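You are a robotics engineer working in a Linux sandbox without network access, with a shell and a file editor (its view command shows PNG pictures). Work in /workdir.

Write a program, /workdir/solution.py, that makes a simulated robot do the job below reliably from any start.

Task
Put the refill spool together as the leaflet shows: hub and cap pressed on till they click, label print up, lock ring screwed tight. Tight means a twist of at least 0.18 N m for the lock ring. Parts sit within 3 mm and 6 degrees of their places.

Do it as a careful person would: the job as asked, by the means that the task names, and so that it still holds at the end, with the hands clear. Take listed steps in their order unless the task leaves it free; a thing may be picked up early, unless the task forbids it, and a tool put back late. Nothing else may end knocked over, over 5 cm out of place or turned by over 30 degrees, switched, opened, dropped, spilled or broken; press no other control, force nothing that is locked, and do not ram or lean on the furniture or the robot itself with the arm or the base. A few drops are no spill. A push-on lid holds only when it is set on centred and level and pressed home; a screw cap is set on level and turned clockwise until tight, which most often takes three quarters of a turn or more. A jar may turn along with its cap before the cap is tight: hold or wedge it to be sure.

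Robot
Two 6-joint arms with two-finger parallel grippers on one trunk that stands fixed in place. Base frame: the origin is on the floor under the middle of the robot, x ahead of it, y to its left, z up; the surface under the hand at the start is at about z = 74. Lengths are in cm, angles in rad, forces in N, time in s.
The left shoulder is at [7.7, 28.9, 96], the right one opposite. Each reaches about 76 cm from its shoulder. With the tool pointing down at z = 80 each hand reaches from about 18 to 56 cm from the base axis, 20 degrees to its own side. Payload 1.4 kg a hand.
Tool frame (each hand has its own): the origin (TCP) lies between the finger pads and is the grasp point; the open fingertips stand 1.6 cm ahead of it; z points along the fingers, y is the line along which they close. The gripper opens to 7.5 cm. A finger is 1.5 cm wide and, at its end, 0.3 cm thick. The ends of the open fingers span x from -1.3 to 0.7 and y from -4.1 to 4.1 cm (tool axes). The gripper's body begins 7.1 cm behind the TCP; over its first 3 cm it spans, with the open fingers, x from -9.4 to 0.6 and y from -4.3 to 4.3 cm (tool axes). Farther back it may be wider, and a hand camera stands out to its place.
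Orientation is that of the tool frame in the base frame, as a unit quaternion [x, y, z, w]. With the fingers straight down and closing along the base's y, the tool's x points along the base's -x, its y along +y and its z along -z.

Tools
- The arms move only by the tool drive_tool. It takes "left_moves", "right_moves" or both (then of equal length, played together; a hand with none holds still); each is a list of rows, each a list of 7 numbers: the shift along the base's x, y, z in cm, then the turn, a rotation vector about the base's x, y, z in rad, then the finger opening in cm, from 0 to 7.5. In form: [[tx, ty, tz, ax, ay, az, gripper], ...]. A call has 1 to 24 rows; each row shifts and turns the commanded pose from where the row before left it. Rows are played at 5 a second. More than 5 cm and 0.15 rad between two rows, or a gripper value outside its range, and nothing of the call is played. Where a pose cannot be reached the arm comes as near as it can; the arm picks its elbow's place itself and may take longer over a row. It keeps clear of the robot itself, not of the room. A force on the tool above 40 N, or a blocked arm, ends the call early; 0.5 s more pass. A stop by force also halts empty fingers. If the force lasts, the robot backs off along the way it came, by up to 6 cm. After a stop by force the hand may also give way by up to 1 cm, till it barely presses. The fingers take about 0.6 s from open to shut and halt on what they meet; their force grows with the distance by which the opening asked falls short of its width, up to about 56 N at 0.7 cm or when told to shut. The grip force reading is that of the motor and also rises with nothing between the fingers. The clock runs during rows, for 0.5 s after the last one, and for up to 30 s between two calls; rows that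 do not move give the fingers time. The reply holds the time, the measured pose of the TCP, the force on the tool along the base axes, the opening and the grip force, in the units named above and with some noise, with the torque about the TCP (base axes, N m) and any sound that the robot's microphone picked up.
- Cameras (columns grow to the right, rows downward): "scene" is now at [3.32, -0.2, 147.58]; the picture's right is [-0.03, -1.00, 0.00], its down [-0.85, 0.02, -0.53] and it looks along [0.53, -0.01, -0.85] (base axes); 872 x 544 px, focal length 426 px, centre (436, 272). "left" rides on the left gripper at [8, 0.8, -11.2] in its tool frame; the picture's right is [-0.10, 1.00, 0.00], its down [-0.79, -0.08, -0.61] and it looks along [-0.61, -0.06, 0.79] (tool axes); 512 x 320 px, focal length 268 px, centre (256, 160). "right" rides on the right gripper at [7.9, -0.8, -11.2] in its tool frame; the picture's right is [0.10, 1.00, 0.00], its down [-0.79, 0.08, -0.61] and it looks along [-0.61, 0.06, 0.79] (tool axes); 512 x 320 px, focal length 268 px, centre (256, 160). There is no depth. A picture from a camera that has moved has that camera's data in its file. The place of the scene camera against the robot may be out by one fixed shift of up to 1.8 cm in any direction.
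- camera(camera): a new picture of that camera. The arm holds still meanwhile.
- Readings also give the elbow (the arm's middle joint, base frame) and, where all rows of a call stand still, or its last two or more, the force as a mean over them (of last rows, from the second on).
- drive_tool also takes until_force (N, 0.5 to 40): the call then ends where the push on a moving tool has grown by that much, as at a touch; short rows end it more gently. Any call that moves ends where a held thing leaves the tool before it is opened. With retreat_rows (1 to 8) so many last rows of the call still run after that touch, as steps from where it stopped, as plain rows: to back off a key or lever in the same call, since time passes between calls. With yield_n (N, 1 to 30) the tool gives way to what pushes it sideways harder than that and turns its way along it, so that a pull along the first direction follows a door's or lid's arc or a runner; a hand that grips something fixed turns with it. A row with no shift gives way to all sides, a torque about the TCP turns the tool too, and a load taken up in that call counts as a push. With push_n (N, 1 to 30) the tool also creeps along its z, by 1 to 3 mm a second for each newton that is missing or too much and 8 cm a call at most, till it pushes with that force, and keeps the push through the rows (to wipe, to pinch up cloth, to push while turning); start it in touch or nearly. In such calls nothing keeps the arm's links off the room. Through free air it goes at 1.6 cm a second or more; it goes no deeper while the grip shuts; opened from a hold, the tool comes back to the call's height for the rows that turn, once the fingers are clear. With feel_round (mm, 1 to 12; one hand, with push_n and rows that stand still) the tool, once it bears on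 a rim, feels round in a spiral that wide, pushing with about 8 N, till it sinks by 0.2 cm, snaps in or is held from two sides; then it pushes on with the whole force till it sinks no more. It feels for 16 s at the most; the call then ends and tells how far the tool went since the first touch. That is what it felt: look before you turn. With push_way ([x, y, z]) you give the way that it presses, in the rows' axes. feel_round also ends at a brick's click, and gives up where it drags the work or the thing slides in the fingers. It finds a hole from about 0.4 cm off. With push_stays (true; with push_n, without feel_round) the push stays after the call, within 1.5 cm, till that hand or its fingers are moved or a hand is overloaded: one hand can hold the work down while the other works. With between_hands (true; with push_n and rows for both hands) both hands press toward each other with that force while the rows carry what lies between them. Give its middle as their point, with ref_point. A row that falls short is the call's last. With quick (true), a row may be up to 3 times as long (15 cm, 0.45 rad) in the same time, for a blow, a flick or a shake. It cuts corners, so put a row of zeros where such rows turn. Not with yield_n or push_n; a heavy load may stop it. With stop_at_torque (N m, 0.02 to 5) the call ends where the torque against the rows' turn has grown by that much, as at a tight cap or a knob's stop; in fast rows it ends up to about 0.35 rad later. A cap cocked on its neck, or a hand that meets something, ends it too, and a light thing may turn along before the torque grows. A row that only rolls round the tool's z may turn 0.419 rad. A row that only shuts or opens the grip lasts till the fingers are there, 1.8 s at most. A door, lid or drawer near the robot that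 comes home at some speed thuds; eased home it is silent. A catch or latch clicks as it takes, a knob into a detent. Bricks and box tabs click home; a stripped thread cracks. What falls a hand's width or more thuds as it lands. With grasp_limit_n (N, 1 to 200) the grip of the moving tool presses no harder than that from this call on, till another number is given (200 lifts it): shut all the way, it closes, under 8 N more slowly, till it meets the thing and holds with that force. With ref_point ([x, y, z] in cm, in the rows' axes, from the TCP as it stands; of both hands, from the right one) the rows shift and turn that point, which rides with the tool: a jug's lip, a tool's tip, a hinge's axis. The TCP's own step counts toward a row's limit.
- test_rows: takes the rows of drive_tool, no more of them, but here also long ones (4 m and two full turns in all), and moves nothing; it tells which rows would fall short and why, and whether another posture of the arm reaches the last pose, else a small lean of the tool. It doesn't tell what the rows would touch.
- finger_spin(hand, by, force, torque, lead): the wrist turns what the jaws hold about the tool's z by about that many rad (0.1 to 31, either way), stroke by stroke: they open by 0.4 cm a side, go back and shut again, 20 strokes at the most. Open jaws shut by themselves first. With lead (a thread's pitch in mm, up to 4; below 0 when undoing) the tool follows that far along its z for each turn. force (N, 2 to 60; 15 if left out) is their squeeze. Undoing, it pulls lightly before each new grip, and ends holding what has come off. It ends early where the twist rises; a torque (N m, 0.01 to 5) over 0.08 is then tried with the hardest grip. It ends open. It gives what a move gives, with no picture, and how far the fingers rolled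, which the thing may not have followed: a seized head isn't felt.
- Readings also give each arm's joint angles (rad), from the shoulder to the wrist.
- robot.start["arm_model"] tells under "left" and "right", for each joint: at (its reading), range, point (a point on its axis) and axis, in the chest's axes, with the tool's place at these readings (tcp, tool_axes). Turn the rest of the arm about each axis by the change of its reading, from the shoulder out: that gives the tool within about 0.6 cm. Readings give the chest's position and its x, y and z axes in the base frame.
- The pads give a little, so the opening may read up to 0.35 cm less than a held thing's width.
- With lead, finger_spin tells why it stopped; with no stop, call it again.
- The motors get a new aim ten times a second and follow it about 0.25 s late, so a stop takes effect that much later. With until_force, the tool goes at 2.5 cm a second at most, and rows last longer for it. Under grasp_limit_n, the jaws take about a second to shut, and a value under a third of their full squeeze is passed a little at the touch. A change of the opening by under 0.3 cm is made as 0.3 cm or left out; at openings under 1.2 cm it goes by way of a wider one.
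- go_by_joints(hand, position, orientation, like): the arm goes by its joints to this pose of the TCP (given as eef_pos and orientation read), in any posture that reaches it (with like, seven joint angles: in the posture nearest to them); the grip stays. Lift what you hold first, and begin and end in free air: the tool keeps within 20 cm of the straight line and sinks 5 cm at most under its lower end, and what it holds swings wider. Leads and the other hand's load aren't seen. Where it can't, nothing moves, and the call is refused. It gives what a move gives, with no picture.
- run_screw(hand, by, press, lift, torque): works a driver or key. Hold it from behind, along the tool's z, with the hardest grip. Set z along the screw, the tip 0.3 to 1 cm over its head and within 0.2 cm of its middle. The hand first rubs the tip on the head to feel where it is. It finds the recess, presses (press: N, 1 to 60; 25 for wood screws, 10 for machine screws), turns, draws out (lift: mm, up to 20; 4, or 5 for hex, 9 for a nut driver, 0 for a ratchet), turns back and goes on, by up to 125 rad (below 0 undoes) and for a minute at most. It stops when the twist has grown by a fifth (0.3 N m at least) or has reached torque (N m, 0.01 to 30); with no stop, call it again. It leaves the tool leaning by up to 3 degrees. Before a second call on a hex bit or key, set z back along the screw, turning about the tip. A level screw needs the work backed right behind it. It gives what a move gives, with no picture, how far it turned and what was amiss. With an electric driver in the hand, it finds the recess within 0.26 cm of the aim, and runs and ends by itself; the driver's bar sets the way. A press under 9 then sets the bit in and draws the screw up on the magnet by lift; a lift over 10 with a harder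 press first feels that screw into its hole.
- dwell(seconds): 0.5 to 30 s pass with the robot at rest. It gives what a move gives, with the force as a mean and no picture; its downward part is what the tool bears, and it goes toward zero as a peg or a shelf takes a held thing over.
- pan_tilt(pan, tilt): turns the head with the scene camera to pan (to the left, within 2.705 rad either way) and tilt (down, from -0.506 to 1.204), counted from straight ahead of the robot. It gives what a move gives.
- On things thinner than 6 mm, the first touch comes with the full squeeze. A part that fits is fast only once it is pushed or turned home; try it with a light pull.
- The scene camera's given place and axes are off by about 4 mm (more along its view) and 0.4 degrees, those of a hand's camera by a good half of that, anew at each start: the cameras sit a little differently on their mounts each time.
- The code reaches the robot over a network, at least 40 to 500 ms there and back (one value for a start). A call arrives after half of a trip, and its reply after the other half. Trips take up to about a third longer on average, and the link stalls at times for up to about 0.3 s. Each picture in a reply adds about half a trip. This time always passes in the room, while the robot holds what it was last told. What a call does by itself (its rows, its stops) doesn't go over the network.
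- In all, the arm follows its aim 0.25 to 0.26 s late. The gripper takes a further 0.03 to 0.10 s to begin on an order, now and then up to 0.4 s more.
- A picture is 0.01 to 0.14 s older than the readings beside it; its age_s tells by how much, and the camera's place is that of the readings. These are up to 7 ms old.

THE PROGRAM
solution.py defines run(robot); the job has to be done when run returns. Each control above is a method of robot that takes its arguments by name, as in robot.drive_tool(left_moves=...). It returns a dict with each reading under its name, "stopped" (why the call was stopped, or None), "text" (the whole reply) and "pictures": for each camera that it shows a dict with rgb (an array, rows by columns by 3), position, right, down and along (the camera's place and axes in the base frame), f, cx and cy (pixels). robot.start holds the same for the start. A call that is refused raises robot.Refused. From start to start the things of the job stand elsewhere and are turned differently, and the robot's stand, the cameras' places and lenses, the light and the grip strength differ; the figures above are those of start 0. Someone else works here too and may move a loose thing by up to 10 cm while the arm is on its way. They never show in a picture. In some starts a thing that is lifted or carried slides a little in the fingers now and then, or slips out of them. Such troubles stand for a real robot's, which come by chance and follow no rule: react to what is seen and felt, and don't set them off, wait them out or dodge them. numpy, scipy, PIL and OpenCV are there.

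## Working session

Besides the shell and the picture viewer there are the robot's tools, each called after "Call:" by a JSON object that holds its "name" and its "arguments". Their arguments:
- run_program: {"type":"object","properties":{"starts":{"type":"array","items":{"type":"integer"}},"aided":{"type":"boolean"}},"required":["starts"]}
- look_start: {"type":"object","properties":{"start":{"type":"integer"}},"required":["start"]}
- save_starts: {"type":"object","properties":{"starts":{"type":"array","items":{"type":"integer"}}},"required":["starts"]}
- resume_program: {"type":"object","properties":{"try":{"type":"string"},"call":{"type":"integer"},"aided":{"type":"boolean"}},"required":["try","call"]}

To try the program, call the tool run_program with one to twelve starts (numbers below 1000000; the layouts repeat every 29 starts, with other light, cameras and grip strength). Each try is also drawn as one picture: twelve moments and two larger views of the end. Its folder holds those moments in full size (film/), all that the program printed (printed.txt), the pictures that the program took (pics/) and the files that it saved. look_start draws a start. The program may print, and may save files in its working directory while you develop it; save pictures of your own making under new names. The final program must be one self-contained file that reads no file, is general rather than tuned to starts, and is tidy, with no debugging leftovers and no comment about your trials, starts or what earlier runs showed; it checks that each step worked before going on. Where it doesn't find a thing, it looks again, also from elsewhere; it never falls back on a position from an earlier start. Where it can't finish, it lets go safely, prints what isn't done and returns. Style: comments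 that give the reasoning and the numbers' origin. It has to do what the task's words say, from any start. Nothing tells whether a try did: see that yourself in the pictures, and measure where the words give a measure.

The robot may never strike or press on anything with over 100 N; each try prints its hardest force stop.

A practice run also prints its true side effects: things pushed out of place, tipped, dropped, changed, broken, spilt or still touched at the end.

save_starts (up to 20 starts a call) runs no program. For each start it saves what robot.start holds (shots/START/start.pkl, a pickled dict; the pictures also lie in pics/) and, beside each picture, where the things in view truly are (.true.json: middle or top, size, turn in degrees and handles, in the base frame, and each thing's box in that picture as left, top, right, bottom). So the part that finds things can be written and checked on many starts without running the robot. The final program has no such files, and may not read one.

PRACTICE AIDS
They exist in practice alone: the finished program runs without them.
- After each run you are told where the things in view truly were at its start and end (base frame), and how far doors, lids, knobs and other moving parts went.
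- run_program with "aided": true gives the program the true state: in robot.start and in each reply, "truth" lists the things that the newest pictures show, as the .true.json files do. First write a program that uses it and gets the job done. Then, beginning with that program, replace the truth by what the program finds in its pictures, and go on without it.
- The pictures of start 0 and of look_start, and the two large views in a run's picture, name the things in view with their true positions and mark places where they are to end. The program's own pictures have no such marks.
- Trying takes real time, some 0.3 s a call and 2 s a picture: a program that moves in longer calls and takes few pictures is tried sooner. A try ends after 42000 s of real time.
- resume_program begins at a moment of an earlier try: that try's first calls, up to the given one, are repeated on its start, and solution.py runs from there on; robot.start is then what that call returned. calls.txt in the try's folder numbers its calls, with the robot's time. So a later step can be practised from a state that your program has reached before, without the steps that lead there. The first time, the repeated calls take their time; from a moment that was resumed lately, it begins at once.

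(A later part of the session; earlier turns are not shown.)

```bash
cd /workdir && cat src/30_vision.py
```

```text
# ---------------------------------------------------------------------------
# Seeing. Colour only says where to search, as glare and colour cast shift it;
# a place comes from laying the part's outline on the picture's edges.
# ---------------------------------------------------------------------------

def colour_mask(hsv, colour):
    hue, sat, val = np.moveaxis(hsv, -1, 0)

    def hues(low, high):
        return (hue - low) % 360 < high - low
    rules = {
        "red": lambda: hues(-20, 13) & (sat > .25),
        "orange": lambda: hues(3, 42) & ((sat > .58) | (val > 225) & (sat > .12)),
        "yellow": lambda: hues(39, 72) & ((sat > .55) | (val > 235) & (sat > .3)),
        "blue": lambda: hues(200, 245) & (sat > .35),
        "white": lambda: (sat < .22) & (val > 140),
        "grey": lambda: (sat < .22) | hues(190, 260) & (sat < .35) | (val < 25),
        "dark": lambda: ((sat < .24) | hues(190, 260) & (sat < .4) | (val < 25)) & (val < 150),
        "green": lambda: hues(85, 185) & (sat > .1),
        "wood": lambda: hues(20, 72) & (sat > .11) & (sat < .58) & (val > 50)}
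    return rules[colour]().astype(np.float32)


def white_balance(picture):
    """Gains for red, green and blue that take most of a camera's colour cast
    out, judged by the table, whose wood is 1.13 : 1 : 0.77 on average."""
    rgb = picture["rgb"][::4, ::4].astype(np.float32)
    hue, sat, val = np.moveaxis(cv2.cvtColor(rgb, cv2.COLOR_RGB2HSV), -1, 0)
    wood = rgb[(hue > 10) & (hue < 75) & (sat > .08) & (sat < .62) & (val > 90) & (val < 250)]
    if len(wood) < 300:
        return np.ones(3, np.float32)
    return np.float32([1.13, 1, .77] / np.median(wood / wood[:, 1:2], 0)) ** .7


def without_grooves(rgb, yellow):
    """The cartridge's dark grooves, 1 to 3 px wide, would pass for its ends."""
    yellow = cv2.morphologyEx(yellow, cv2.MORPH_CLOSE, np.ones((5, 5)))
    plain = cv2.morphologyEx(rgb, cv2.MORPH_CLOSE, cv2.getStructuringElement(cv2.MORPH_ELLIPSE, (5, 5)))
    return np.where(cv2.dilate(yellow, np.ones((3, 3)))[..., None] > 0, plain, rgb)


def sample(image, pixels):
    """Values of the image at pixels[..., 2]; zero outside it."""
    flat = np.clip(pixels, -1e4, 1e4).astype(np.float32).reshape(len(pixels), -1, 2)
    out = [cv2.remap(image, x[..., 0], x[..., 1], cv2.INTER_LINEAR)
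           for x in np.split(flat, range(30000, len(flat), 30000))]
    return np.concatenate(out).reshape(pixels.shape[:-1] + image.shape[2:])


def camera_pose(picture):
    u, _, v = np.linalg.svd(np.c_[picture["right"], picture["down"], picture["along"]])
    return Pose(picture["position"], u @ v)


class View:
    """A picture, its camera, and what is known to stand in the way in it."""

    def __init__(self, picture, pose, gains=1):
        self.pose, self.f = pose, picture["f"]
        self.centre = np.array([picture["cx"], picture["cy"]]) - .5
        rgb = picture["rgb"].astype(np.float32)
        soft = cv2.GaussianBlur(rgb, (0, 0), .7)
        glare = soft.min(-1, keepdims=True) > 235       # white in any cast
        self.hsv = cv2.cvtColor(np.where(glare, soft, soft * gains), cv2.COLOR_RGB2HSV)
        self.hsv[..., 2] = soft.max(-1)
        self.masks = {}
        self.rgb = without_grooves(rgb, self.coloured("yellow"))
        self.free = np.ones(rgb.shape[:2], np.float32)
        self.free[:2] = self.free[-2:] = self.free[:, :2] = self.free[:, -2:] = 0
        self.solids = []            # (part, pose) of things that may hide others
        self.riders = []            # (part, height over the thing that is sought)
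        self.built_in = []          # parts of which little may show
        # The way of the edge at each pixel, as a doubled angle so that light
        # to dark and dark to light count alike. Slopes under 3 levels a pixel
        # are grain.
        smooth = cv2.GaussianBlur(self.rgb, (0, 0), .8)
        gx, gy = (cv2.Sobel(smooth, -1, *d, scale=1 / 8) for d in ((1, 0), (0, 1)))
        xx, xy, yy = dot(gx, gx), dot(gx, gy), dot(gy, gy)
        self.grain = np.dstack([xx - yy, 2 * xy]) / (xx + yy + 9)[..., None]

    def project(self, points):
        c = (points - self.pose.p) @ self.pose.R
        return self.f * c[..., :2] / np.maximum(c[..., 2:], .1) + self.centre

    def faces(self, pose, within):
        """Whether the line of sight is within this angle of the pose's axis."""
        return abs(unit(pose.p - self.pose.p) @ pose.axis) > np.cos(within)

    def mask_out(self, corners):
        """Leave the convex body with these corners out of account."""
        hull = cv2.convexHull(np.clip(self.project(corners), -3e3, 3e3).astype(np.int32))
        cv2.fillConvexPoly(self.free, hull, 0)
        cv2.polylines(self.free, [hull], True, 0, 3)

    def mask_leaflet(self):
        """Its drawings look like the parts. It stands behind the trays, and is the
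        one patch there that is paler than the table and wider (61 px) than the label."""
        _, sat, val = np.moveaxis(self.hsv, -1, 0)
        wood = self.coloured("wood") > 0
        pale = np.uint8((sat < .55 * np.median(sat[wood])) & (val > .7 * np.median(val[wood])))
        for operation, size in ((cv2.MORPH_OPEN, 3), (cv2.MORPH_CLOSE, 9)):
            pale = cv2.morphologyEx(pale, operation, np.ones((size, size)))
        outlines, _ = cv2.findContours(pale, cv2.RETR_EXTERNAL, cv2.CHAIN_APPROX_SIMPLE)
        cv2.drawContours(pale, outlines, -1, 1, cv2.FILLED)
        pale[int(self.project(np.array([50, 0, TABLE]))[1]):] = 0
        self.free[cv2.dilate(cv2.erode(pale, np.ones((61, 61))), np.ones((71, 71))) > 0] = 0

    def in_sight(self, points, part, place):
        seen = np.ones(len(points), bool)
        for other, pose in self.solids + [(p, place.raised(h)) for p, h in self.riders]:
            if other is not part:
                seen &= ~other.hides(pose.inv(points), pose.inv(self.pose.p))
        return seen

    def normals(self, at, along):
        t = unit(self.project(at + .01 * along) - self.project(at))
        return np.c_[t[:, 1], -t[:, 0]]

    def outline(self, part, pose, windows=True):
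        """Visible edge points (base frame) and their normals in the picture."""
        at, along, out = part.edges(pose.inv(self.pose.p), windows)
        seen = self.in_sight(pose(at + .08 * out), part, pose)
        return pose(at[seen]), self.normals(pose(at[seen]), along[seen] @ pose.R.T)

    def agreement(self, grain, points, normals):
        """Mean match of the picture's edges, for each row of points."""
        pixels = self.project(points)
        way = np.c_[normals[:, 0] ** 2 - normals[:, 1] ** 2, 2 * normals[:, 0] * normals[:, 1]]
        free = sample(self.free, pixels)
        return ((dot(sample(grain, pixels), way) * free).sum(1)
                / np.maximum(free.sum(1), .3 * len(normals) + 1))

    def share(self, mask, points):
        """The share of each row of points that has the mask's colour."""
        pixels = self.project(points)
        free = sample(self.free, pixels)
        return (sample(mask, pixels) * free).sum(1) / np.maximum(free.sum(1), 3)

    def find_edges(self, pixels, normals, reach):
        """The best edge within reach (px) along each normal, and its weight."""
        s = np.arange(-reach - 1, reach + 1.01, .5)
        line = pixels[:, None] + s[:, None] * normals[:, None]
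        across = np.c_[-normals[:, 1], normals[:, 0]][:, None]
        colours = sum(sample(self.rgb, line + k * across) for k in (-1, 0, 1)) / 3
        step = np.linalg.norm(colours[:, 3:] - colours[:, :-3], axis=-1)
        s = (s[3:] + s[:-3])[1:-1] / 2
        before, peak, after = step[:, :-2], step[:, 1:-1], step[:, 2:]
        merit = peak * (peak >= before) * (peak >= after) * np.exp(-.5 * (s / reach) ** 2)
        best = np.arange(len(pixels)), merit.argmax(1)
        bend = np.minimum(before - 2 * peak + after, -1e-6)[best]
        shift = s[best[1]] + np.clip(.25 * (before - after)[best] / bend, -.25, .25)
        weight = np.minimum(peak[best] / 25, 1) * (merit[best] > 3)
        return pixels + shift[:, None] * normals, weight * (sample(self.free, line).min(1) > .99)

    def fit(self, outline, guess, spread, reaches, start):
        """The pose that lays outline(pose) on the edges.

        spread is how far the guess may be off: three shifts (cm) along the
        base's axes and three turns (rad) about its own."""
        prior, pose = np.diag(1 / np.square(spread)), start
        prior[3:, 3:] = guess.R @ prior[3:, 3:] @ guess.R.T
        for reach in reaches:
            at, normals = outline(pose)
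            if len(at) < 8:
                break
            edge, weight = self.find_edges(self.project(at), normals, reach)
            own = pose.inv(at)
            for _ in range(4):
                at = pose(own)
                c = (at - self.pose.p) @ self.pose.R
                miss = dot(edge - self.project(at), normals)
                slope = np.c_[normals, -dot(normals, c[:, :2]) / c[:, 2]] * self.f / c[:, 2:]
                slope = slope @ self.pose.R.T
                J = np.c_[slope, np.cross(at - pose.p, slope)]
                # An edge is good to about 0.7 px; far misses are other edges.
                w = weight / (1 + (miss / max(.7, reach / 4)) ** 2) ** 2 / .7 ** 2
                info = J.T @ (J * w[:, None]) + prior
                back = np.r_[guess.p - pose.p, rotvec(guess.R @ pose.R.T)]
                d = np.linalg.solve(info, J.T @ (w * miss) + prior @ back)
                pose = Pose(pose.p + d[:3], turn(d[3:]) @ pose.R)
        return pose

    def refine(self, part, guess, spread, reaches=(6, 4, 2.5, 2, 2), quick=False):
        """The best fit near a guess. Rims lie close together in a picture and
        a fit may lock on the wrong one, so it is begun from several places."""
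        ray, best = unit(guess.p - self.pose.p), Sighting(guess, 0.)
        spread = [*spread[:5], spread[5] if part.windows else .002]     # no spin shows
        for deep, high in ((0, 0), (-1, 0), (1, 0), (0, -.5), (0, .5), (-1.5, .5), (1.5, -.5)):
            start = guess.moved((ray * deep + UP * high) * spread[2])
            pose = self.fit(lambda p: self.outline(part, p), guess, spread, reaches, start)
            best = better(best, Sighting(pose, self.score(part, pose)))
            if quick or best.score > .9:
                break
        return best

    def score(self, part, pose):
        """From 0 to 1: how well edges and colour bear out the part there."""
        at, normals = self.outline(part, pose)
        face = pose(part.surface(pose.inv(self.pose.p)))
        face = face[self.in_sight(face, part, pose)]
        if len(at) < 8 or len(face) < 2:
            return 0.
        colour = self.share(self.coloured(part.colour), face[None])[0]
        # A short arc is found almost anywhere, so a loose part has to show more.
        shown = 1 if part in self.built_in else len(at) / len(part.edges(pose.inv(self.pose.p))[0])
        # The cap's rims lie so close that a leaning fit can take one for the next.
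        # From within 40 cm they are a pixel or more apart and can be told.
        near = np.linalg.norm(pose.p - self.pose.p) < 40
        exact = self.exactness(at, normals) / .75 if part is CAP and near else 1
        return float(self.agreement(self.grain, at[None], normals)[0] * self.contained(part, pose)
                     * min(1, .35 + 1.3 * colour) * min(1, shown / .6) * min(1, exact))

    def exactness(self, at, normals):
        """The share of an outline that is within about 0.6 px of an edge."""
        pixels = self.project(at)
        edge, weight = self.find_edges(pixels, normals, 2)
        near = np.exp(-.5 * (dot(edge - pixels, normals) / .6) ** 2) * (weight > 0)
        return near.sum() / max(sample(self.free, pixels[None]).sum(), 1)

    def contained(self, part, pose):
        """Nothing else is red or yellow, so that colour just outside the outline
        tells of a false fit, such as one on the cartridge's grooves."""
        if part.colour not in ("red", "yellow"):
            return 1.
        r, z = part.section.T[..., None]
        points = pose(polar(r, np.arange(24) * np.pi / 12, z).reshape(-1, 3))
        hull = cv2.convexHull(self.project(points).astype(np.float32))[:, 0]
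        seam = (hull + 3 * unit(hull - hull.mean(0)))[None]
        spill = (sample(self.coloured(part.colour), seam) * sample(self.free, seam)).mean()
        return max(1 - 1.5 * spill, .3)

    def shows_print(self, pose):
        """Lettering darkens 3 to 13 % of the label's outer band, in narrow strokes."""
        band = polar(np.arange(3.1, 3.95, .1)[:, None], np.arange(240) * np.pi / 120, LABEL.height)
        shade = sample(self.rgb[..., 2], self.project(pose(band)))
        return (shade < .88 * cv2.morphologyEx(shade, cv2.MORPH_CLOSE, np.ones((1, 11)))).mean() > .01

    def coloured(self, colour):
        if colour not in self.masks:
            self.masks[colour] = colour_mask(self.hsv, colour)
        return self.masks[colour]

    def search(self, part, around, reach, spread, accept=None, quick=False):
        """The best sighting of the part within reach (x, y) of a pose."""
        step = .35
        grid = np.stack(np.meshgrid(*(np.arange(-r, r + .01, step) for r in np.ones(2) * reach),
                                    0), -1).reshape(-1, 3)
        mask = self.coloured(part.colour)
        blur = .6 * step * self.f / np.linalg.norm(around.p - self.pose.p)
        grain = cv2.GaussianBlur(self.grain, (0, 0), max(blur, .8))
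        merit = np.zeros(len(grid))
        # The outline changes little within a tile of 6 cm.
        tiles, tile_of = np.unique(np.round(grid / 6), axis=0, return_inverse=True)
        for k in range(len(tiles)):
            rows = np.flatnonzero(tile_of.ravel() == k)
            middle = grid[rows].mean(0)
            pose, shifts = around.moved(middle), (grid[rows] - middle)[:, None]
            face = pose(part.surface(pose.inv(self.pose.p)))
            face = face[self.in_sight(face, part, pose)]
            colour = self.share(mask, face + shifts) if len(face) else np.zeros(len(rows))
            likely = colour > .2
            if likely.any():
                at, normals = self.outline(part, pose, windows=False)
                if len(at) >= 8:
                    edges = self.agreement(grain, at + shifts[likely], normals)
                    merit[rows[likely]] = edges * np.minimum(1, colour[likely] / .7)
        best, fits_left = Sighting(around, 0.), 2 if quick else 4
        for _ in range(20):
            k = merit.argmax()
            if merit[k] <= 0 or best.score > .8 or not fits_left:
                break
            merit[np.linalg.norm(grid - grid[k], axis=1) < .9] = 0
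            pose = around.moved(grid[k])
            if part.windows:
                pose = max((pose.spun(a) for a in np.arange(0, SECTOR, .07)),
                           key=lambda p: self.window_match(part, p, grain))
            if not accept or accept(pose):
                best = better(best, self.refine(part, pose, spread, (9, 6, 4, 2.5, 2, 2), quick))
                fits_left -= 1
            else:
                merit[np.linalg.norm(grid - grid[k], axis=1) < part.radius] = 0
        return best

    def likeliest(self, part, poses, shifts):
        """Of these poses, each with each shift, the one nearest to the edges."""
        grain, options = cv2.GaussianBlur(self.grain, (0, 0), 2), [(-1, poses[0])]
        for pose in poses:
            at, normals = self.outline(part, pose)
            if len(at) >= 8:
                match = self.agreement(grain, at + shifts[:, None], normals)
                pose = pose.moved(shifts[match.argmax()])
                options.append((match.max() * self.contained(part, pose), pose))
        return max(options, key=lambda option: option[0])[1]

    def window_match(self, part, pose, grain):
        """Windows are told by their colour and by their edges."""
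        at, normals = self.outline(part, pose)
        mask = self.coloured(part.colour)
        a = np.arange(6) * SECTOR
        spokes, holes = self.share(mask, pose(polar(4.9, np.array([a + SECTOR / 2, a]), PLATE)))
        return self.agreement(grain, at[None], normals)[0] + .1 * (spokes - holes)


Sighting = namedtuple("Sighting", "pose score")


def better(old, new, by=0.):
    return new if new.score > old.score + by else old


# The fingers in the tool frame, from their outline in the hand cameras: height
# along z, thickness behind the pad, and the pad's rear edge along x.
FINGER_FRONT = .67
FINGER_Z = np.array([1.4, .8, 0., -1.5, -3., -4.5, -5.5])
FINGER_THICK = np.array([.19, .32, .44, .72, 1.35, 1.96, 2.35])
FINGER_REAR = np.array([-.5, -1.12, -1.76, -2.74, -3.72, -4.7, -5.4])
NIB = np.array([0, 0, 1.6])         # the middle between the fingers' ends


def finger_edges(opening, z):
    """For each finger: its outer front edge and its pad's rear edge."""
    thick, rear = (np.interp(-z, -FINGER_Z, v) for v in (FINGER_THICK, FINGER_REAR))
    return [(np.c_[FINGER_FRONT + 0 * z, s * (opening / 2 + thick), z],
             np.c_[rear, s * opening / 2 + 0 * z, z]) for s in (-1, 1)]


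def mask_gripper(view, tool, opening):
    for low, high in ((1.45, -1.5), (-1.5, -5.5), (-5.5, -7.5)):
        for front, rear in finger_edges(opening, np.array([low, high])):
            pad = np.c_[front[:, 0], rear[:, 1:]]
            view.mask_out(tool(np.r_[front, rear, pad]))
    view.mask_out(tool([(x, y, z) for x in (.7, -9) for y in (-6.2, 6.2) for z in (-5.8, -9)]))


def finger_outline(view, tool, opening):
    z = np.arange(1.2, -5, -.15)
    at, ahead = (tool(np.concatenate(sum(finger_edges(opening, z + d), ()))) for d in (0, .02))
    return at, view.normals(at, unit(ahead - at))


def find_fingers(view, tool, opening):
    """How far the fingers seem from their place (tool axes), and the match."""
    def match(pose, shifts, grain):
        at, normals = finger_outline(view, pose, opening)
        return view.agreement(grain, at + shifts[:, None], normals)
    grid = np.array(list(product(np.arange(-1.05, 1.06, .15), repeat=3)))
    rough = tool.moved(grid[match(tool, grid, cv2.GaussianBlur(view.grain, (0, 0), 1.5)).argmax()])
    pose = view.fit(lambda p: finger_outline(view, p, opening), tool, [.4] * 3 + [.004] * 3,
                    (5, 3, 2, 2), rough)
    return tool.inv(pose.p), match(pose, np.zeros((1, 3)), view.grain)[0]
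```

```bash
cd /workdir && cat src/40_arm.py
```

```text
# ---------------------------------------------------------------------------
# The arms.
# ---------------------------------------------------------------------------

class Setback(Exception):
    """A step went otherwise than planned; it may be tried again."""


class Ear:
    """Keeps track of the snap fits by their sounds."""

    def __init__(self):
        self.owed = 0       # clicks of hub and cap that have yet to be heard

    def note(self, reply):
        for sound in re.findall("snap|pop", reply.get("heard") or ""):
            self.owed = self.owed + 1 if sound == "pop" else max(self.owed - 1, 0)


class Chain:
    """An arm's kinematics, from the robot's arm model."""

    def __init__(self, model, chest):
        self.used = [k for k, a in enumerate(model["axis"]) if np.linalg.norm(a) > .5]
        self.at, self.limits, points, axes = (
            np.array(model[key], float)[self.used] for key in ("at", "range", "point", "axis"))
        self.points, self.axes = chest(points), unit(axes) @ chest.R.T
        self.limits += [.08, -.08]
        self.limits[2, 0] = .5      # with a straighter elbow the readings are centimetres off
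        u, _, v = np.linalg.svd(np.transpose(model["tool_axes"]))
        self.tool = chest @ Pose(model["tcp"], u @ v)

    def forward(self, q):
        """The tool's pose and the Jacobian."""
        R, t, points, axes = np.eye(3), np.zeros(3), [], []
        for axis, point, change in zip(self.axes, self.points, q - self.at):
            points.append(R @ point + t)
            axes.append(R @ axis)
            r = cv2.Rodrigues(axis * change)[0]
            t, R = t + R @ (point - r @ point), R @ r
        tool = Pose(t, R) @ self.tool
        return tool, np.c_[np.cross(axes, tool.p - points), axes].T

    def inverse(self, pose, q):
        """Joint angles for the pose, clear of their limits, or None."""
        weight = np.array([1, 1, 1, 20, 20, 20.])
        for _ in range(25):
            tool, J = self.forward(q)
            miss = np.r_[pose.p - tool.p, cv2.Rodrigues(pose.R @ tool.R.T)[0].ravel()] * weight
            if abs(miss).max() < .02:
                return q
            J = J * weight[:, None]
            d = np.linalg.solve(J.T @ J + .3 * np.eye(6), J.T @ miss)
            q = np.clip(q + d * min(1, .6 / abs(d).max()), *self.limits.T)
        return None


def tool_axes(yaw, tilt=0.):
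    """Fingers down, leaning by tilt toward yaw; they close level, across it."""
    return turn(UP * yaw) @ turn([0, -tilt, 0]) @ np.diag([-1., 1, -1])


def hand_points(opening):
    """Points over the fingers, the gripper's body and its camera."""
    fingers = sum(finger_edges(opening, np.array([NIB[2], .8, 0, -1.5, -3, -5])), ())
    body = [(x, y, -7.1) for x in np.linspace(-9.4, .6, 6) for y in np.linspace(-4.3, 4.3, 5)]
    camera = [(x, y, z) for x, z in ((6, -9), (8.5, -8.5), (10.5, -10), (11, -12))
              for y in (-3, -1, 1, 3)]
    return np.concatenate([*fingers, body, camera])


OPEN_HAND = hand_points(7.5)


def sunk(pose):
    """How deep the open hand dips into the room that the robot keeps clear
    round its own trunk, which is 17.5 cm ahead and 88 cm high."""
    x, _, z = pose(OPEN_HAND).T
    return 88 - z[x < 17.5].min(initial=88)


# Friction keeps each joint so far (rad) behind its command, either way.
PLAY = np.array([3, 16, 7, 6, 4, 5]) / 1000


class Arm:
    def __init__(self, robot, side, ear):
        self.robot, self.side, self.ear = robot, side, ear
        start = robot.start
        chest = Pose(start["chest position"], np.transpose(start["chest axes"]))
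        self.chain = Chain(start["arm_model"][side], chest)
        # The joints' zeros are off by a degree or two each, which turns the
        # hand from its reading; flanges seen lying level tell by how much.
        self.zeros, self.zeros_cov = np.zeros(6), np.eye(6) * .03 ** 2
        self.shift = np.zeros(3)    # from its readings to the scene camera's frame
        self.mounts, self.offsets = [], []      # the camera's place on the hand
        self.gains = white_balance(start["pictures"][side])
        self.note(start)
        self.grip = 7.5             # the opening last asked for
        self.lag = np.zeros(6)      # where each joint stands within its play
        self.view(start["pictures"][side])

    def note(self, reply):
        def value(name):
            return np.array(reply[f"{self.side}_{name}"], float)
        self.read = Pose(value("eef_pos"), Rotation.from_quat(value("orientation")).as_matrix())
        self.q = value("joint angles")[self.chain.used]
        self.opening, self.force = float(value("opening")), value("wrist_force")
        self.reply = reply

    def skew(self, q):
        return turn(self.chain.forward(q)[1][3:] @ self.zeros)

    @property
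    def tool(self):
        return Pose(self.read.p + self.shift, self.skew(self.q) @ self.read.R)

    @property
    def base(self):
        return self.chain.points[0] + self.shift

    def bearing(self, point):
        return np.arctan2(*(point - self.base)[1::-1])

    def span(self, pose):
        return np.linalg.norm((pose.p - self.base)[:2])

    def joints_for(self, pose, margin=.5):
        """Joint angles for a pose that is margin (cm) short of the reach."""
        bearing = self.bearing(pose.p)
        roll = wrap(np.arctan2(pose.R[1, 1], pose.R[0, 1]) - np.pi / 2 - bearing)
        if self.span(pose) > 72 or abs(roll) > 2.2 or sunk(pose) > .01:
            return None
        mirror = np.sign(self.base[1])      # the two arms count their turns oppositely
        q = np.array([-mirror * bearing, .7, 1.3, 1., 1.57, mirror * roll])
        pose = Pose(pose.p - self.shift, self.skew(q).T @ pose.R)
        q = self.chain.inverse(pose.moved(heading(bearing) * margin), q)
        return None if q is None else self.chain.inverse(pose, q)

    def in_reach(self, pose):
        """The nearest pose that the arm can take: over the trunk, with fingers
        that lean toward the shoulder stood upright, and then drawn in."""
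        near, away = pose, heading(self.bearing(pose.p))
        for _ in range(18):
            near = near.moved(UP * sunk(near))
            if self.joints_for(near, .1) is not None:
                return near
            if near.axis @ away < -.05:
                near = Pose(near.p, turn(.08 * np.cross(near.axis, away)) @ near.R)
            else:
                near = near.moved(-away)
        return pose

    def drive(self, rows, **options):
        rows = [[*map(float, row), float(self.grip)] for row in rows]
        for k in range(0, len(rows), 24):
            self.note(self.robot.drive_tool(**{self.side + "_moves": rows[k:k + 24]}, **options))
            self.ear.note(self.reply)
            if self.reply["stopped"]:
                break
        return self.reply["stopped"]

    def move(self, *poses, step=4.):
        """Go through the poses in straight lines."""
        at, rows, before = self.tool, [], self.q
        skew = self.skew(self.q)
        for pose in poses:
            row = np.r_[pose.p - at.p, skew.T @ rotvec(pose.R @ at.R.T)]
            n = int(max(np.linalg.norm(row[:3]) / step, np.linalg.norm(row[3:]) / .13)) + 1
            rows += [row / n] * n
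            at = pose
        # A joint that turns back first has to cross its play; asking for that
        # at once keeps the tool on its line.
        J = self.chain.forward(self.q)[1]
        asked = np.linalg.lstsq(J, np.sum(rows, 0), rcond=1e-3)[0]
        extra = (PLAY * np.sign(asked) - self.lag) * np.clip(abs(asked) / .012 - .5, 0, .8)
        stopped = self.drive([J @ extra] * int(abs(extra).max() > .001) + rows)
        went = self.q - before
        self.lag = np.where(abs(went) > .02, PLAY * np.sign(went),
                            np.clip(self.lag + extra + asked - went, -PLAY, PLAY))
        if stopped:
            raise Setback(f"the {self.side} arm was stopped: {stopped}")

    def miss(self, pose):
        tool = self.tool
        return np.linalg.norm(pose.p - tool.p), np.linalg.norm(rotvec(pose.R @ tool.R.T))

    def settle(self, pose):
        """The soft joints stop short, so the rest is asked for again. Sticking
        joints overshoot a small step, hence only a share of that."""
        for _ in range(5):
            far, turned = self.miss(pose)
            if far < .3 and turned < .025:
                break
            self.move(between(self.tool, pose, .7 if far < .6 else 1))

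    def rise(self, height, step=2.):
        """Straight up until the TCP is at least so high."""
        goal = self.in_reach(Pose(np.r_[self.tool.p[:2], height], self.tool.R))
        for _ in range(4):
            if self.tool.p[2] < height - .4:
                self.move(goal, step=step)

    def nudge(self, goal, drop, point):
        """A small step down that steers a point of the tool frame toward the
        vertical it has at the goal. The elbow moves in jumps of 3 mm at the
        hand, so it rests, and the wrist makes up for it by a slight lean."""
        tool = self.tool
        J = self.chain.forward(self.q)[1][:, [0, 1, 3, 4, 5]]
        effect = np.r_[J[:3] + np.cross(J[3:].T, tool.R @ point).T, 4 * J[3:]]
        wanted = np.r_[.7 * (goal(point) - tool(point))[:2], -drop, 2 * rotvec(goal.R @ tool.R.T)]
        step = J @ np.linalg.lstsq(effect, wanted, rcond=None)[0]
        self.move(Pose(tool.p + step[:3], turn(step[3:]) @ tool.R), step=1.)

    def line_up(self, goal, within=.1, point=NIB):
        """Down through free air till the point is on its place at the goal."""
        if np.linalg.norm((goal(point) - self.tool(point))[:2]) > .45:
            self.settle(Pose(np.r_[goal.p[:2], max(self.tool.p[2], goal.p[2])], goal.R))
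        for _ in range(10):
            gap = goal(point) - self.tool(point)
            if np.linalg.norm(gap[:2]) < within and gap[2] > -.2 or self.force[2] > 6:
                break
            self.nudge(goal, np.clip(-gap[2], 0, .4), point)

    def descend(self, goal, step=.5, push=4., point=NIB):
        """Straight down to the goal or to a touch; tells how far is left."""
        free = np.clip(self.force[2], -1, 1)
        for _ in range(20):
            left = (self.tool(point) - goal(point))[2]
            if left < .15 or self.force[2] - free > push:
                break
            self.nudge(goal, left / np.ceil(left / step), point)
        return left

    def push(self, force, rows=np.zeros((8, 6)), way=-UP, **options):
        """Press that way, however the hand leans, through the rows."""
        return self.drive(rows, push_n=force, push_way=unit(way).tolist(), **options)

    def roll(self, by, rate):
        """Rows that turn the hand clockwise about its own axis."""
        count = int(np.ceil(by / rate))
        return [np.r_[0, 0, 0, self.read.axis * by / count]] * count

    def ease(self, to=2.5):
        """Take back a command that lies deep under what the tool rests on."""
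        for _ in range(8):
            if self.force[2] < to:
                break
            # The arm gives by about 1 cm for 5 N.
            rise = min(self.force[2] / 7, 4)
            self.drive([np.r_[UP * rise / 3, 0, 0, 0]] * 3)

    def travel(self, pose, height, step=4.):
        """Up to the height, across, and down to the pose."""
        goal = self.joints_for(pose, 0)
        if goal is None:
            raise Setback("the place is out of reach")
        self.rise(height)
        a = self.tool.p
        b = self.in_reach(Pose(np.r_[pose.p[:2], max(pose.p[2], height)], pose.R))
        # On the way the hand is turned as the joints would turn it, so that the
        # wrist does not take the short way round through its stop. Turned so it
        # may reach less far, and is then drawn in.
        way = []
        for share in np.arange(1, 6) / 6:
            R = self.skew(self.q) @ self.chain.forward(self.q + share * (goal - self.q))[0].R
            way.append(self.in_reach(Pose(a + share * (b.p - a), R)))
        self.move(*way, b, step=step)
        self.move(pose, step=min(step, 2.5))

    def set_grip(self, opening, **options):
        self.grip = float(np.clip(opening, 0, 7.5))
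        self.drive(np.zeros((2, 6)), **options)

    def view(self, picture=None):
        """A picture of the hand camera, placed where the camera truly is."""
        picture = picture or self.robot.camera(camera=self.side)["pictures"][self.side]
        given = camera_pose(picture)
        empty = self.opening > 7.3 and len(self.mounts) < 9
        if empty:
            mount = self.read.inv @ given
            self.mounts.append(np.r_[mount.p, rotvec(mount.R)])
        mount = np.median(self.mounts, 0)
        mount = Pose(mount[:3], turn(mount[3:]))
        self.read = given @ mount.inv       # the arm creeps on after its reading
        tool = self.tool
        view = View(picture, tool @ mount, self.gains)
        # The camera sits some millimetres off its given place; the fingers
        # show by how much.
        if empty:
            offset, match = find_fingers(view, tool, self.opening)
            self.offsets += [offset] * int(match > .6)
        if self.offsets:
            view.pose = view.pose.moved(-tool.R @ np.median(self.offsets, 0))
        mask_gripper(view, tool, self.opening)
        return view

    def learn(self, rows, misses, noise):
        """A Kalman step for the joints' zeros: rows @ change = misses."""
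        P = self.zeros_cov
        gain = P @ rows.T @ np.linalg.inv(rows @ P @ rows.T + noise ** 2 * np.eye(len(rows)))
        self.zeros, self.zeros_cov = self.zeros + gain @ misses, P - gain @ rows @ P

    def learn_level(self, axis):
        """This axis, as the camera has it, is truly upright."""
        self.learn(self.chain.forward(self.q)[1][3:5], np.cross(axis, UP)[:2], .005)

    def learn_heading(self, q0, lever0, q1, lever1, gap):
        """A thing at rest seemed to shift by gap between two sightings; the
        levers run from the TCP to it."""
        rows = [np.cross(self.chain.forward(q)[1][3:].T, lever).T
                for q, lever in ((q0, lever0), (q1, lever1))]
        self.learn((rows[1] - rows[0])[:2], -gap[:2], .1)
```

```bash
cd /workdir && sed -n 1,320p src/50_job.py
```

```text
# ---------------------------------------------------------------------------
# The job.
# ---------------------------------------------------------------------------

STAND = 2.2         # the flange tray's stands, the highest thing of the trays
HIGH = 88.          # the TCP of an empty hand passes over everything so high
SEEN = .45          # the least score that counts as a sighting
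TILTS = -.63, .7    # leaning farther, the gripper's body or camera nears the table

# How each part is held: how far off its axis, its width there, the height of
# the fingertips over its underside, the opening beforehand, the squeeze (N),
# and whether the fingertips feel their way down to what lies under them.
Hold = namedtuple("Hold", "offset width tip opening squeeze feel")
HOLDS = {
    LOWER: Hold(0, 3.86, PLATE, 6., 200, True),
    HUB: Hold(0, 5., 1.8, 7.5, 200, False),
    REFILL: Hold(4.3, 3.75, 2.4, 5.5, 200, False),
    UPPER: Hold(4.55, 4.9, 0, 6.1, 200, True),
    LABEL: Hold(3.15, 2.1, 0, 3.3, 20, True),
    RING: Hold(0, 5.48, .8, 6.8, 200, False),
    CARTRIDGE: Hold(0, 2.9, 3.5, 5., 20, False),
    CAP: Hold(0, 3.76, 1.1, 6., 200, False)}

# The height of each part's underside in the finished spool.
SEATS = {LOWER: 0, HUB: .4, REFILL: .4, UPPER: 4.2, LABEL: 4.6, RING: 4.8, CARTRIDGE: .4, CAP: 5.4}

# To what height over its seat a part is lowered, and how far above that it may
# stop and yet be on. Refill and cartridge are let go before a finger meets the
# hub, the ring's thread takes 0.9 cm over its seat, and the snap fits 0.2 cm.
STOPS = {HUB: (0, .6), REFILL: (2.4, .6), RING: (.75, .45), CARTRIDGE: (2.4, 1.2), CAP: (.2, .45)}

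PITCH = .3          # of the ring's thread: 0.9 cm in three turns
TWIST = .35         # N m; twice the 0.18 asked, as the reading has the joints' friction in it
TRIES = 8           # of each step, before the job is given up

# The table within reach is mapped in cells, at half a tray's height.
CELL = .5
MAP = np.dstack(np.broadcast_arrays(
    *np.meshgrid(np.arange(20, 74, CELL), np.arange(-62, 62, CELL)), TABLE + .6))


def grasp(part, pose, yaw, tilt, side):
    """The tool's pose that takes the part, closing square to its axis."""
    hold, R = HOLDS[part], tool_axes(yaw, tilt)
    R = swing(R[:, 1], R[:, 1] - pose.axis * (R[:, 1] @ pose.axis)) @ R
    if tumbled(pose):       # the fingertips reach past its axis
        nib = pose.raised(hold.tip).p + .7 * R[:, 2]
    else:                   # a finger's end is 1.1 cm wide, so one corner may hang lower
        nib = pose.raised(hold.tip + .55 * abs(R[:, 0] @ pose.axis)).p + side * hold.offset * R[:, 1]
    return Pose(nib - R @ NIB, R)


def table_map(view, colour):
    """Which places of the table have the colour."""
    found = (sample(view.coloured(colour), view.project(MAP)) > .5).astype(np.uint8)
    return cv2.morphologyEx(found, cv2.MORPH_CLOSE, np.ones((3, 3)))


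def level(pose):
    return Pose(pose.p, swing(pose.axis, UP) @ pose.R)


def apart(a, b):
    return float(np.linalg.norm((a.p - b.p)[:2]))


def tumbled(pose):
    return pose.axis[2] < .5


def upended(part, pose):
    return pose @ Pose(UP * part.height, turn([np.pi, 0, 0]))


def resting(part, place, R):
    """The part, turned as R, with its middle over the place and its lowest point on it."""
    pose = Pose(place - R[:, 2] * [1, 1, 0] * part.height / 2, R)
    return pose.moved(UP * (place[2] - part.extent(pose)[0]))


def postures(part):
    """How a part may lie, and by how much it may lean from that: upright,
    propped on something, on its side, upside down."""
    ways = np.pi / 2 + np.arange(12) * np.pi / 6
    found = [(0, 0), *product((.3, .65), ways[::2])]
    if part is CARTRIDGE:       # its two ends are alike
        found += product([np.pi / 2], ways[:6])
    elif part.radius < 3:
        found += [*product([np.pi / 2], ways), (np.pi, 0)]
    return [(np.eye(3), .01)] + [(turn(np.cross(UP, heading(way)) * lean), .15) for lean, way in found]


def likelier(old, new):
    """The better sighting. To lean a part needs a prop, so that takes a clear lead."""
    def merit(seen):
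        return seen.score - .06 * (.15 < abs(seen.pose.axis[2]) < .998)
    return new if merit(new) > merit(old) + .02 else old


class Job:
    def __init__(self, robot):
        self.robot, self.ear = robot, Ear()
        self.arms = [Arm(robot, side, self.ear) for side in ("left", "right")]
        self.arm = self.arms[0]         # the one at work; the other is parked
        self.where = {}                 # each part's pose as last seen
        self.fitted = []                # the parts of the spool so far
        self.strayed = set()            # parts that may lie anyhow, after a mishap
        self.unconfirmed = {}           # sightings that no hand camera has borne out
        self.held = None                # the part in the hand
        self.in_hand = Pose()           # its pose in the tool frame
        self.width = 0.                 # the opening as the fingers shut on it
        self.threaded = False           # whether the ring has been turned on the hub
        self.tried = []                 # (part, yaw) of the grasps so far
        self.table = None               # the scene camera's latest view
        self.rims = np.zeros((0, 2))    # points along the trays' rims

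    # -- Finding things ------------------------------------------------------

    def park(self, arm):
        """Off to its side, where it hides nothing from the scene camera."""
        side = np.sign(arm.base[1])
        spot = Pose([25, 50 * side, 98], tool_axes(.8 * side))
        if arm.miss(spot)[0] > 4:
            arm.travel(spot, HIGH + 5)

    def use(self, arm):
        if arm is not self.arm:
            self.park(self.arm)
            self.arm = arm

    def plausible(self, view, part, pose, on_spool=False):
        """Rules out what is easily taken for the part."""
        middle = pose.raised(part.height / 2)

        def clear_of(other, distance):
            return other not in self.where or apart(middle, self.where[other]) > distance
        if view is self.table:
            if sample(view.free, view.project(middle.p[None, None])) < .5:
                return False
            # From afar the other parts with a hole can pass for the grey hub.
            if part is HUB:
                others = (UPPER, LABEL, RING) + (() if on_spool else (LOWER,))
                return all(clear_of(other, other.radius + 1) for other in others)
        if part in self.fitted:
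            return part is not LOWER or clear_of(UPPER, 3.5)
        # Edge on, a flat part passes for a tray's rim.
        if part.radius > 3 * part.height and not view.faces(pose, 1.1):
            return False
        if part is UPPER and LOWER in self.where:
            return clear_of(LOWER, 3.5) or pose.p[2] > TABLE + 3
        # Only the lower flange is closed in the middle.
        dark = view.share(view.coloured("dark"), pose(polar(.8, np.arange(8.), PLATE))[None])[0]
        return not part.windows or (dark > .5) == (part is LOWER)

    def seek(self, view, part, centre, reach):
        """Search for a loose part as it is laid out, then as it may have fallen."""
        # Table and tray floors are 0.4 cm apart, which one search covers.
        floors = [(np.r_[centre[:2], TABLE + height], reach, False) for height in (.2, STAND)]
        floors = floors[::-1] if part in (UPPER, LABEL) else floors
        if self.fitted:
            floors.append((self.where[self.widest].raised(self.widest.height).p, 7, True))
        best = Sighting(Pose(centre), 0.)
        for (R, lean), (place, far, on_spool) in product(postures(part), floors):
            accept = partial(self.plausible, view, part, on_spool=on_spool)
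            best = likelier(best, view.search(part, resting(part, place, R), far,
                                              [1, 1, .3, lean, lean, .3], accept, lean > .1))
            if best.score > (.55 if part not in self.strayed else .8 if part.radius > 3 else .95):
                break
            self.strayed.add(part)
        # The cartridge is easier to stand up by the end that is nearer to the robot.
        if part is CARTRIDGE and tumbled(best.pose) and best.pose.axis[0] > 0:
            return Sighting(upended(part, best.pose), best.score)
        return best

    def survey(self, parts):
        """Find the spool, the trays and these parts roughly, by the scene camera."""
        for arm in self.arms:
            self.park(arm)
        picture = self.robot.camera(camera="scene")["pictures"]["scene"]
        view = self.table = View(picture, camera_pose(picture), white_balance(picture))
        view.mask_leaflet()
        # A part that has fallen on the spool may hide it; the hand cameras look again.
        if self.fitted:
            with suppress(Setback):
                self.spot_spool(view)
        for part in sorted(parts, key=lambda part: part is HUB):
            self.where.pop(part, None)
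            seen = self.seek(view, part, MAP.mean((0, 1)), (26, 60))
            log('survey', part, seen)
            # A sighting that has led nowhere once is not followed again.
            doubted = self.unconfirmed.get(part) if part in self.strayed else None
            if seen.score > SEEN and not (doubted and apart(seen.pose, doubted) < 2):
                self.where[part] = self.unconfirmed[part] = seen.pose
        trays, _ = cv2.findContours(table_map(view, "green"), cv2.RETR_EXTERNAL,
                                    cv2.CHAIN_APPROX_NONE)
        edges = np.zeros(MAP.shape[:2], np.uint8)
        cv2.polylines(edges, [np.int32(cv2.boxPoints(cv2.minAreaRect(tray)).round())
                              for tray in trays if cv2.contourArea(tray) > 600], True, 1)
        self.rims = MAP[edges > 0][:, :2]

    def hunt(self, part):
        """Search the table with the hand cameras for what the scene camera misses."""
        for arm, bearing, far in product(self.arms, (-.9, -.3, .3, .9), (22, 38)):
            self.use(arm)
            over = np.r_[(arm.base + far * heading(bearing))[:2], HIGH + 4]
            arm.travel(Pose(over, tool_axes(bearing, .2)), HIGH)
            seen = self.seek(self.view(), part, over + 9 * heading(bearing), 15)
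            log('hunt', part, seen)
            if seen.score > .65:
                self.where[part] = seen.pose
                return
        raise Setback(f"the {part.name} is nowhere to be seen")

    def view(self, part=None):
        """A hand picture, with the load and the parts near this one as what may hide."""
        view = self.arm.view()
        view.solids = [(other, pose) for other, pose in self.where.items()
                       if part and other is not self.held and apart(pose, self.where[part]) < 16]
        if self.held:
            self.check_load(view)
            view.solids.append((self.held, self.arm.tool @ self.in_hand))
        return view

    def spot(self, view, part, close=False):
        """Find a part near where it was; tells how far it has moved."""
        before, loose = self.where[part], part not in self.fitted
        # The cap is small enough to lean on a tray's rim.
        lean = .15 if loose and (part is CAP or angle(before.axis, UP) > .06) else .01
        spread = [1, 1, .4, lean, lean, .3]
        seen = view.refine(part, before, spread) if close else Sighting(before, 0.)
        # The two arms may differ by 1.5 cm as to the height of the same thing.
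        reaches = (2, 12, 30) if view is self.table else (2, 12)
        for reach, higher in product(reaches, (0,) if loose else (0, 1, -1)):
            if seen.score < .7:
                accept = partial(self.plausible, view, part) if reach > 2 else None
                seen = better(seen, view.search(part, before.moved(UP * higher), reach, spread, accept))
        # After a mishap even a fair match may be the wrong posture, unless a
        # nearer look has told that already.
        doubt = .95 if part in self.unconfirmed else .8 if close else .6
        if loose and seen.score < (doubt if part in self.strayed else .6):
            self.strayed.add(part)
            seen = likelier(seen, self.seek(view, part, before.p, 12))
            if part is RING and seen.pose.axis @ before.axis < 0:       # its two ends look alike
                seen = Sighting(upended(part, seen.pose), seen.score)
        log('spot', part, seen)
        if seen.score < SEEN:
            raise Setback(f"the {part.name} is not in sight")
        self.unconfirmed.pop(part, None)
        if part is LOWER and seen.score > .8 and lean < .1 and view is not self.table:
            self.arm.learn_level(seen.pose.axis)
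        self.where[part] = seen.pose if angle(seen.pose.axis, UP) > .06 else level(seen.pose)
        return apart(seen.pose, before)

    def calibrate(self, arm):
        """Learn how the hand is turned, from the lower flange seen from two places."""
        self.use(arm)
        expected, last = np.r_[self.where[LOWER].p[:2], TABLE], None
        for side in (-1, 1, -1, 1):
            yaw = arm.bearing(self.where[LOWER].p)
            R = tool_axes(yaw, .35)
            offset = 5 * side * R[:, 1] - 9 * heading(yaw) + UP * 12
            arm.travel(arm.in_reach(Pose(self.where[LOWER].p + offset, R)), HIGH)
            seen = arm.view().search(LOWER, self.where[LOWER], 13, [1, 1, .8, .06, .06, .3])
            log('calib', LOWER, seen)
            if seen.score < .6:
                continue
            own = arm.tool.inv @ seen.pose
            arm.learn_level(seen.pose.axis)
            self.where[LOWER] = level(arm.tool @ own)
            if last:
                q, read, before = last
                levers = arm.skew(q) @ read.R @ before.p, arm.tool.R @ own.p
                gap = arm.read.p + levers[1] - read.p - levers[0]
                if np.linalg.norm(gap[:2]) < 1.5:       # else it was moved meanwhile
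                    arm.learn_heading(q, levers[0], arm.q, levers[1], gap)
                    gap = expected - (arm.tool @ own).p
                    arm.shift = arm.shift + (gap if np.linalg.norm(gap) < 3.5 else UP * gap[2])
                    self.where[LOWER] = level(arm.tool @ own)
                    log('zeros', np.degrees(rotvec(arm.skew(arm.q))), arm.shift)
                    return
            last = arm.q, arm.read, own
        raise Setback(f"the {arm.side} hand's camera does not find the lower flange")

    @property
    def widest(self):
        """The topmost wide part of the spool."""
        return [part for part in self.fitted if part.radius > 6][-1]

    def shift_spool(self, shift, but=None):
        for part in self.fitted:
            if part is not but:
                self.where[part] = self.where[part].moved(shift)

    def spot_spool(self, view, close=False):
        """Find the spool by its widest part, then by its hub's neck."""
        widest = self.widest
        before = self.where[widest]
        view.built_in = self.fitted
        view.riders = [(part, self.where[part].p[2] - before.p[2]) for part in self.fitted
                       if SEATS[part] + part.height > SEATS[widest] + widest.height]
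        moved = self.spot(view, widest, close)
        view.riders = []
        self.shift_spool(self.where[widest].p - before.p, but=widest)
        view.solids += [(part, self.where[part]) for part in self.fitted]
        if widest is not LOWER and CAP not in self.fitted and view is not self.table:
            # The wide parts have little more than a millimetre of play on the hub.
            middle = Pose(np.r_[self.where[widest].p[:2], self.where[HUB].p[2]])
            seen = view.refine(HUB, middle, [.15, .15, .03, .002, .002, .01], (4, 2.5, 2))
            log('neck', HUB, seen)
            trusted = seen.score > .6 and apart(seen.pose, middle) < .3
            self.where[HUB] = middle.moved((seen.pose.p - middle.p) * [1, 1, 0] * trusted)
        return moved

    def spot_through(self, view):
        """A wide load hides all of the spool but the neck, seen through its hole."""
        view.built_in = self.fitted
        view.solids += [(part, self.where[part]) for part in self.fitted]
        spread = [.4, .4, .15, .002, .002, .01]
```

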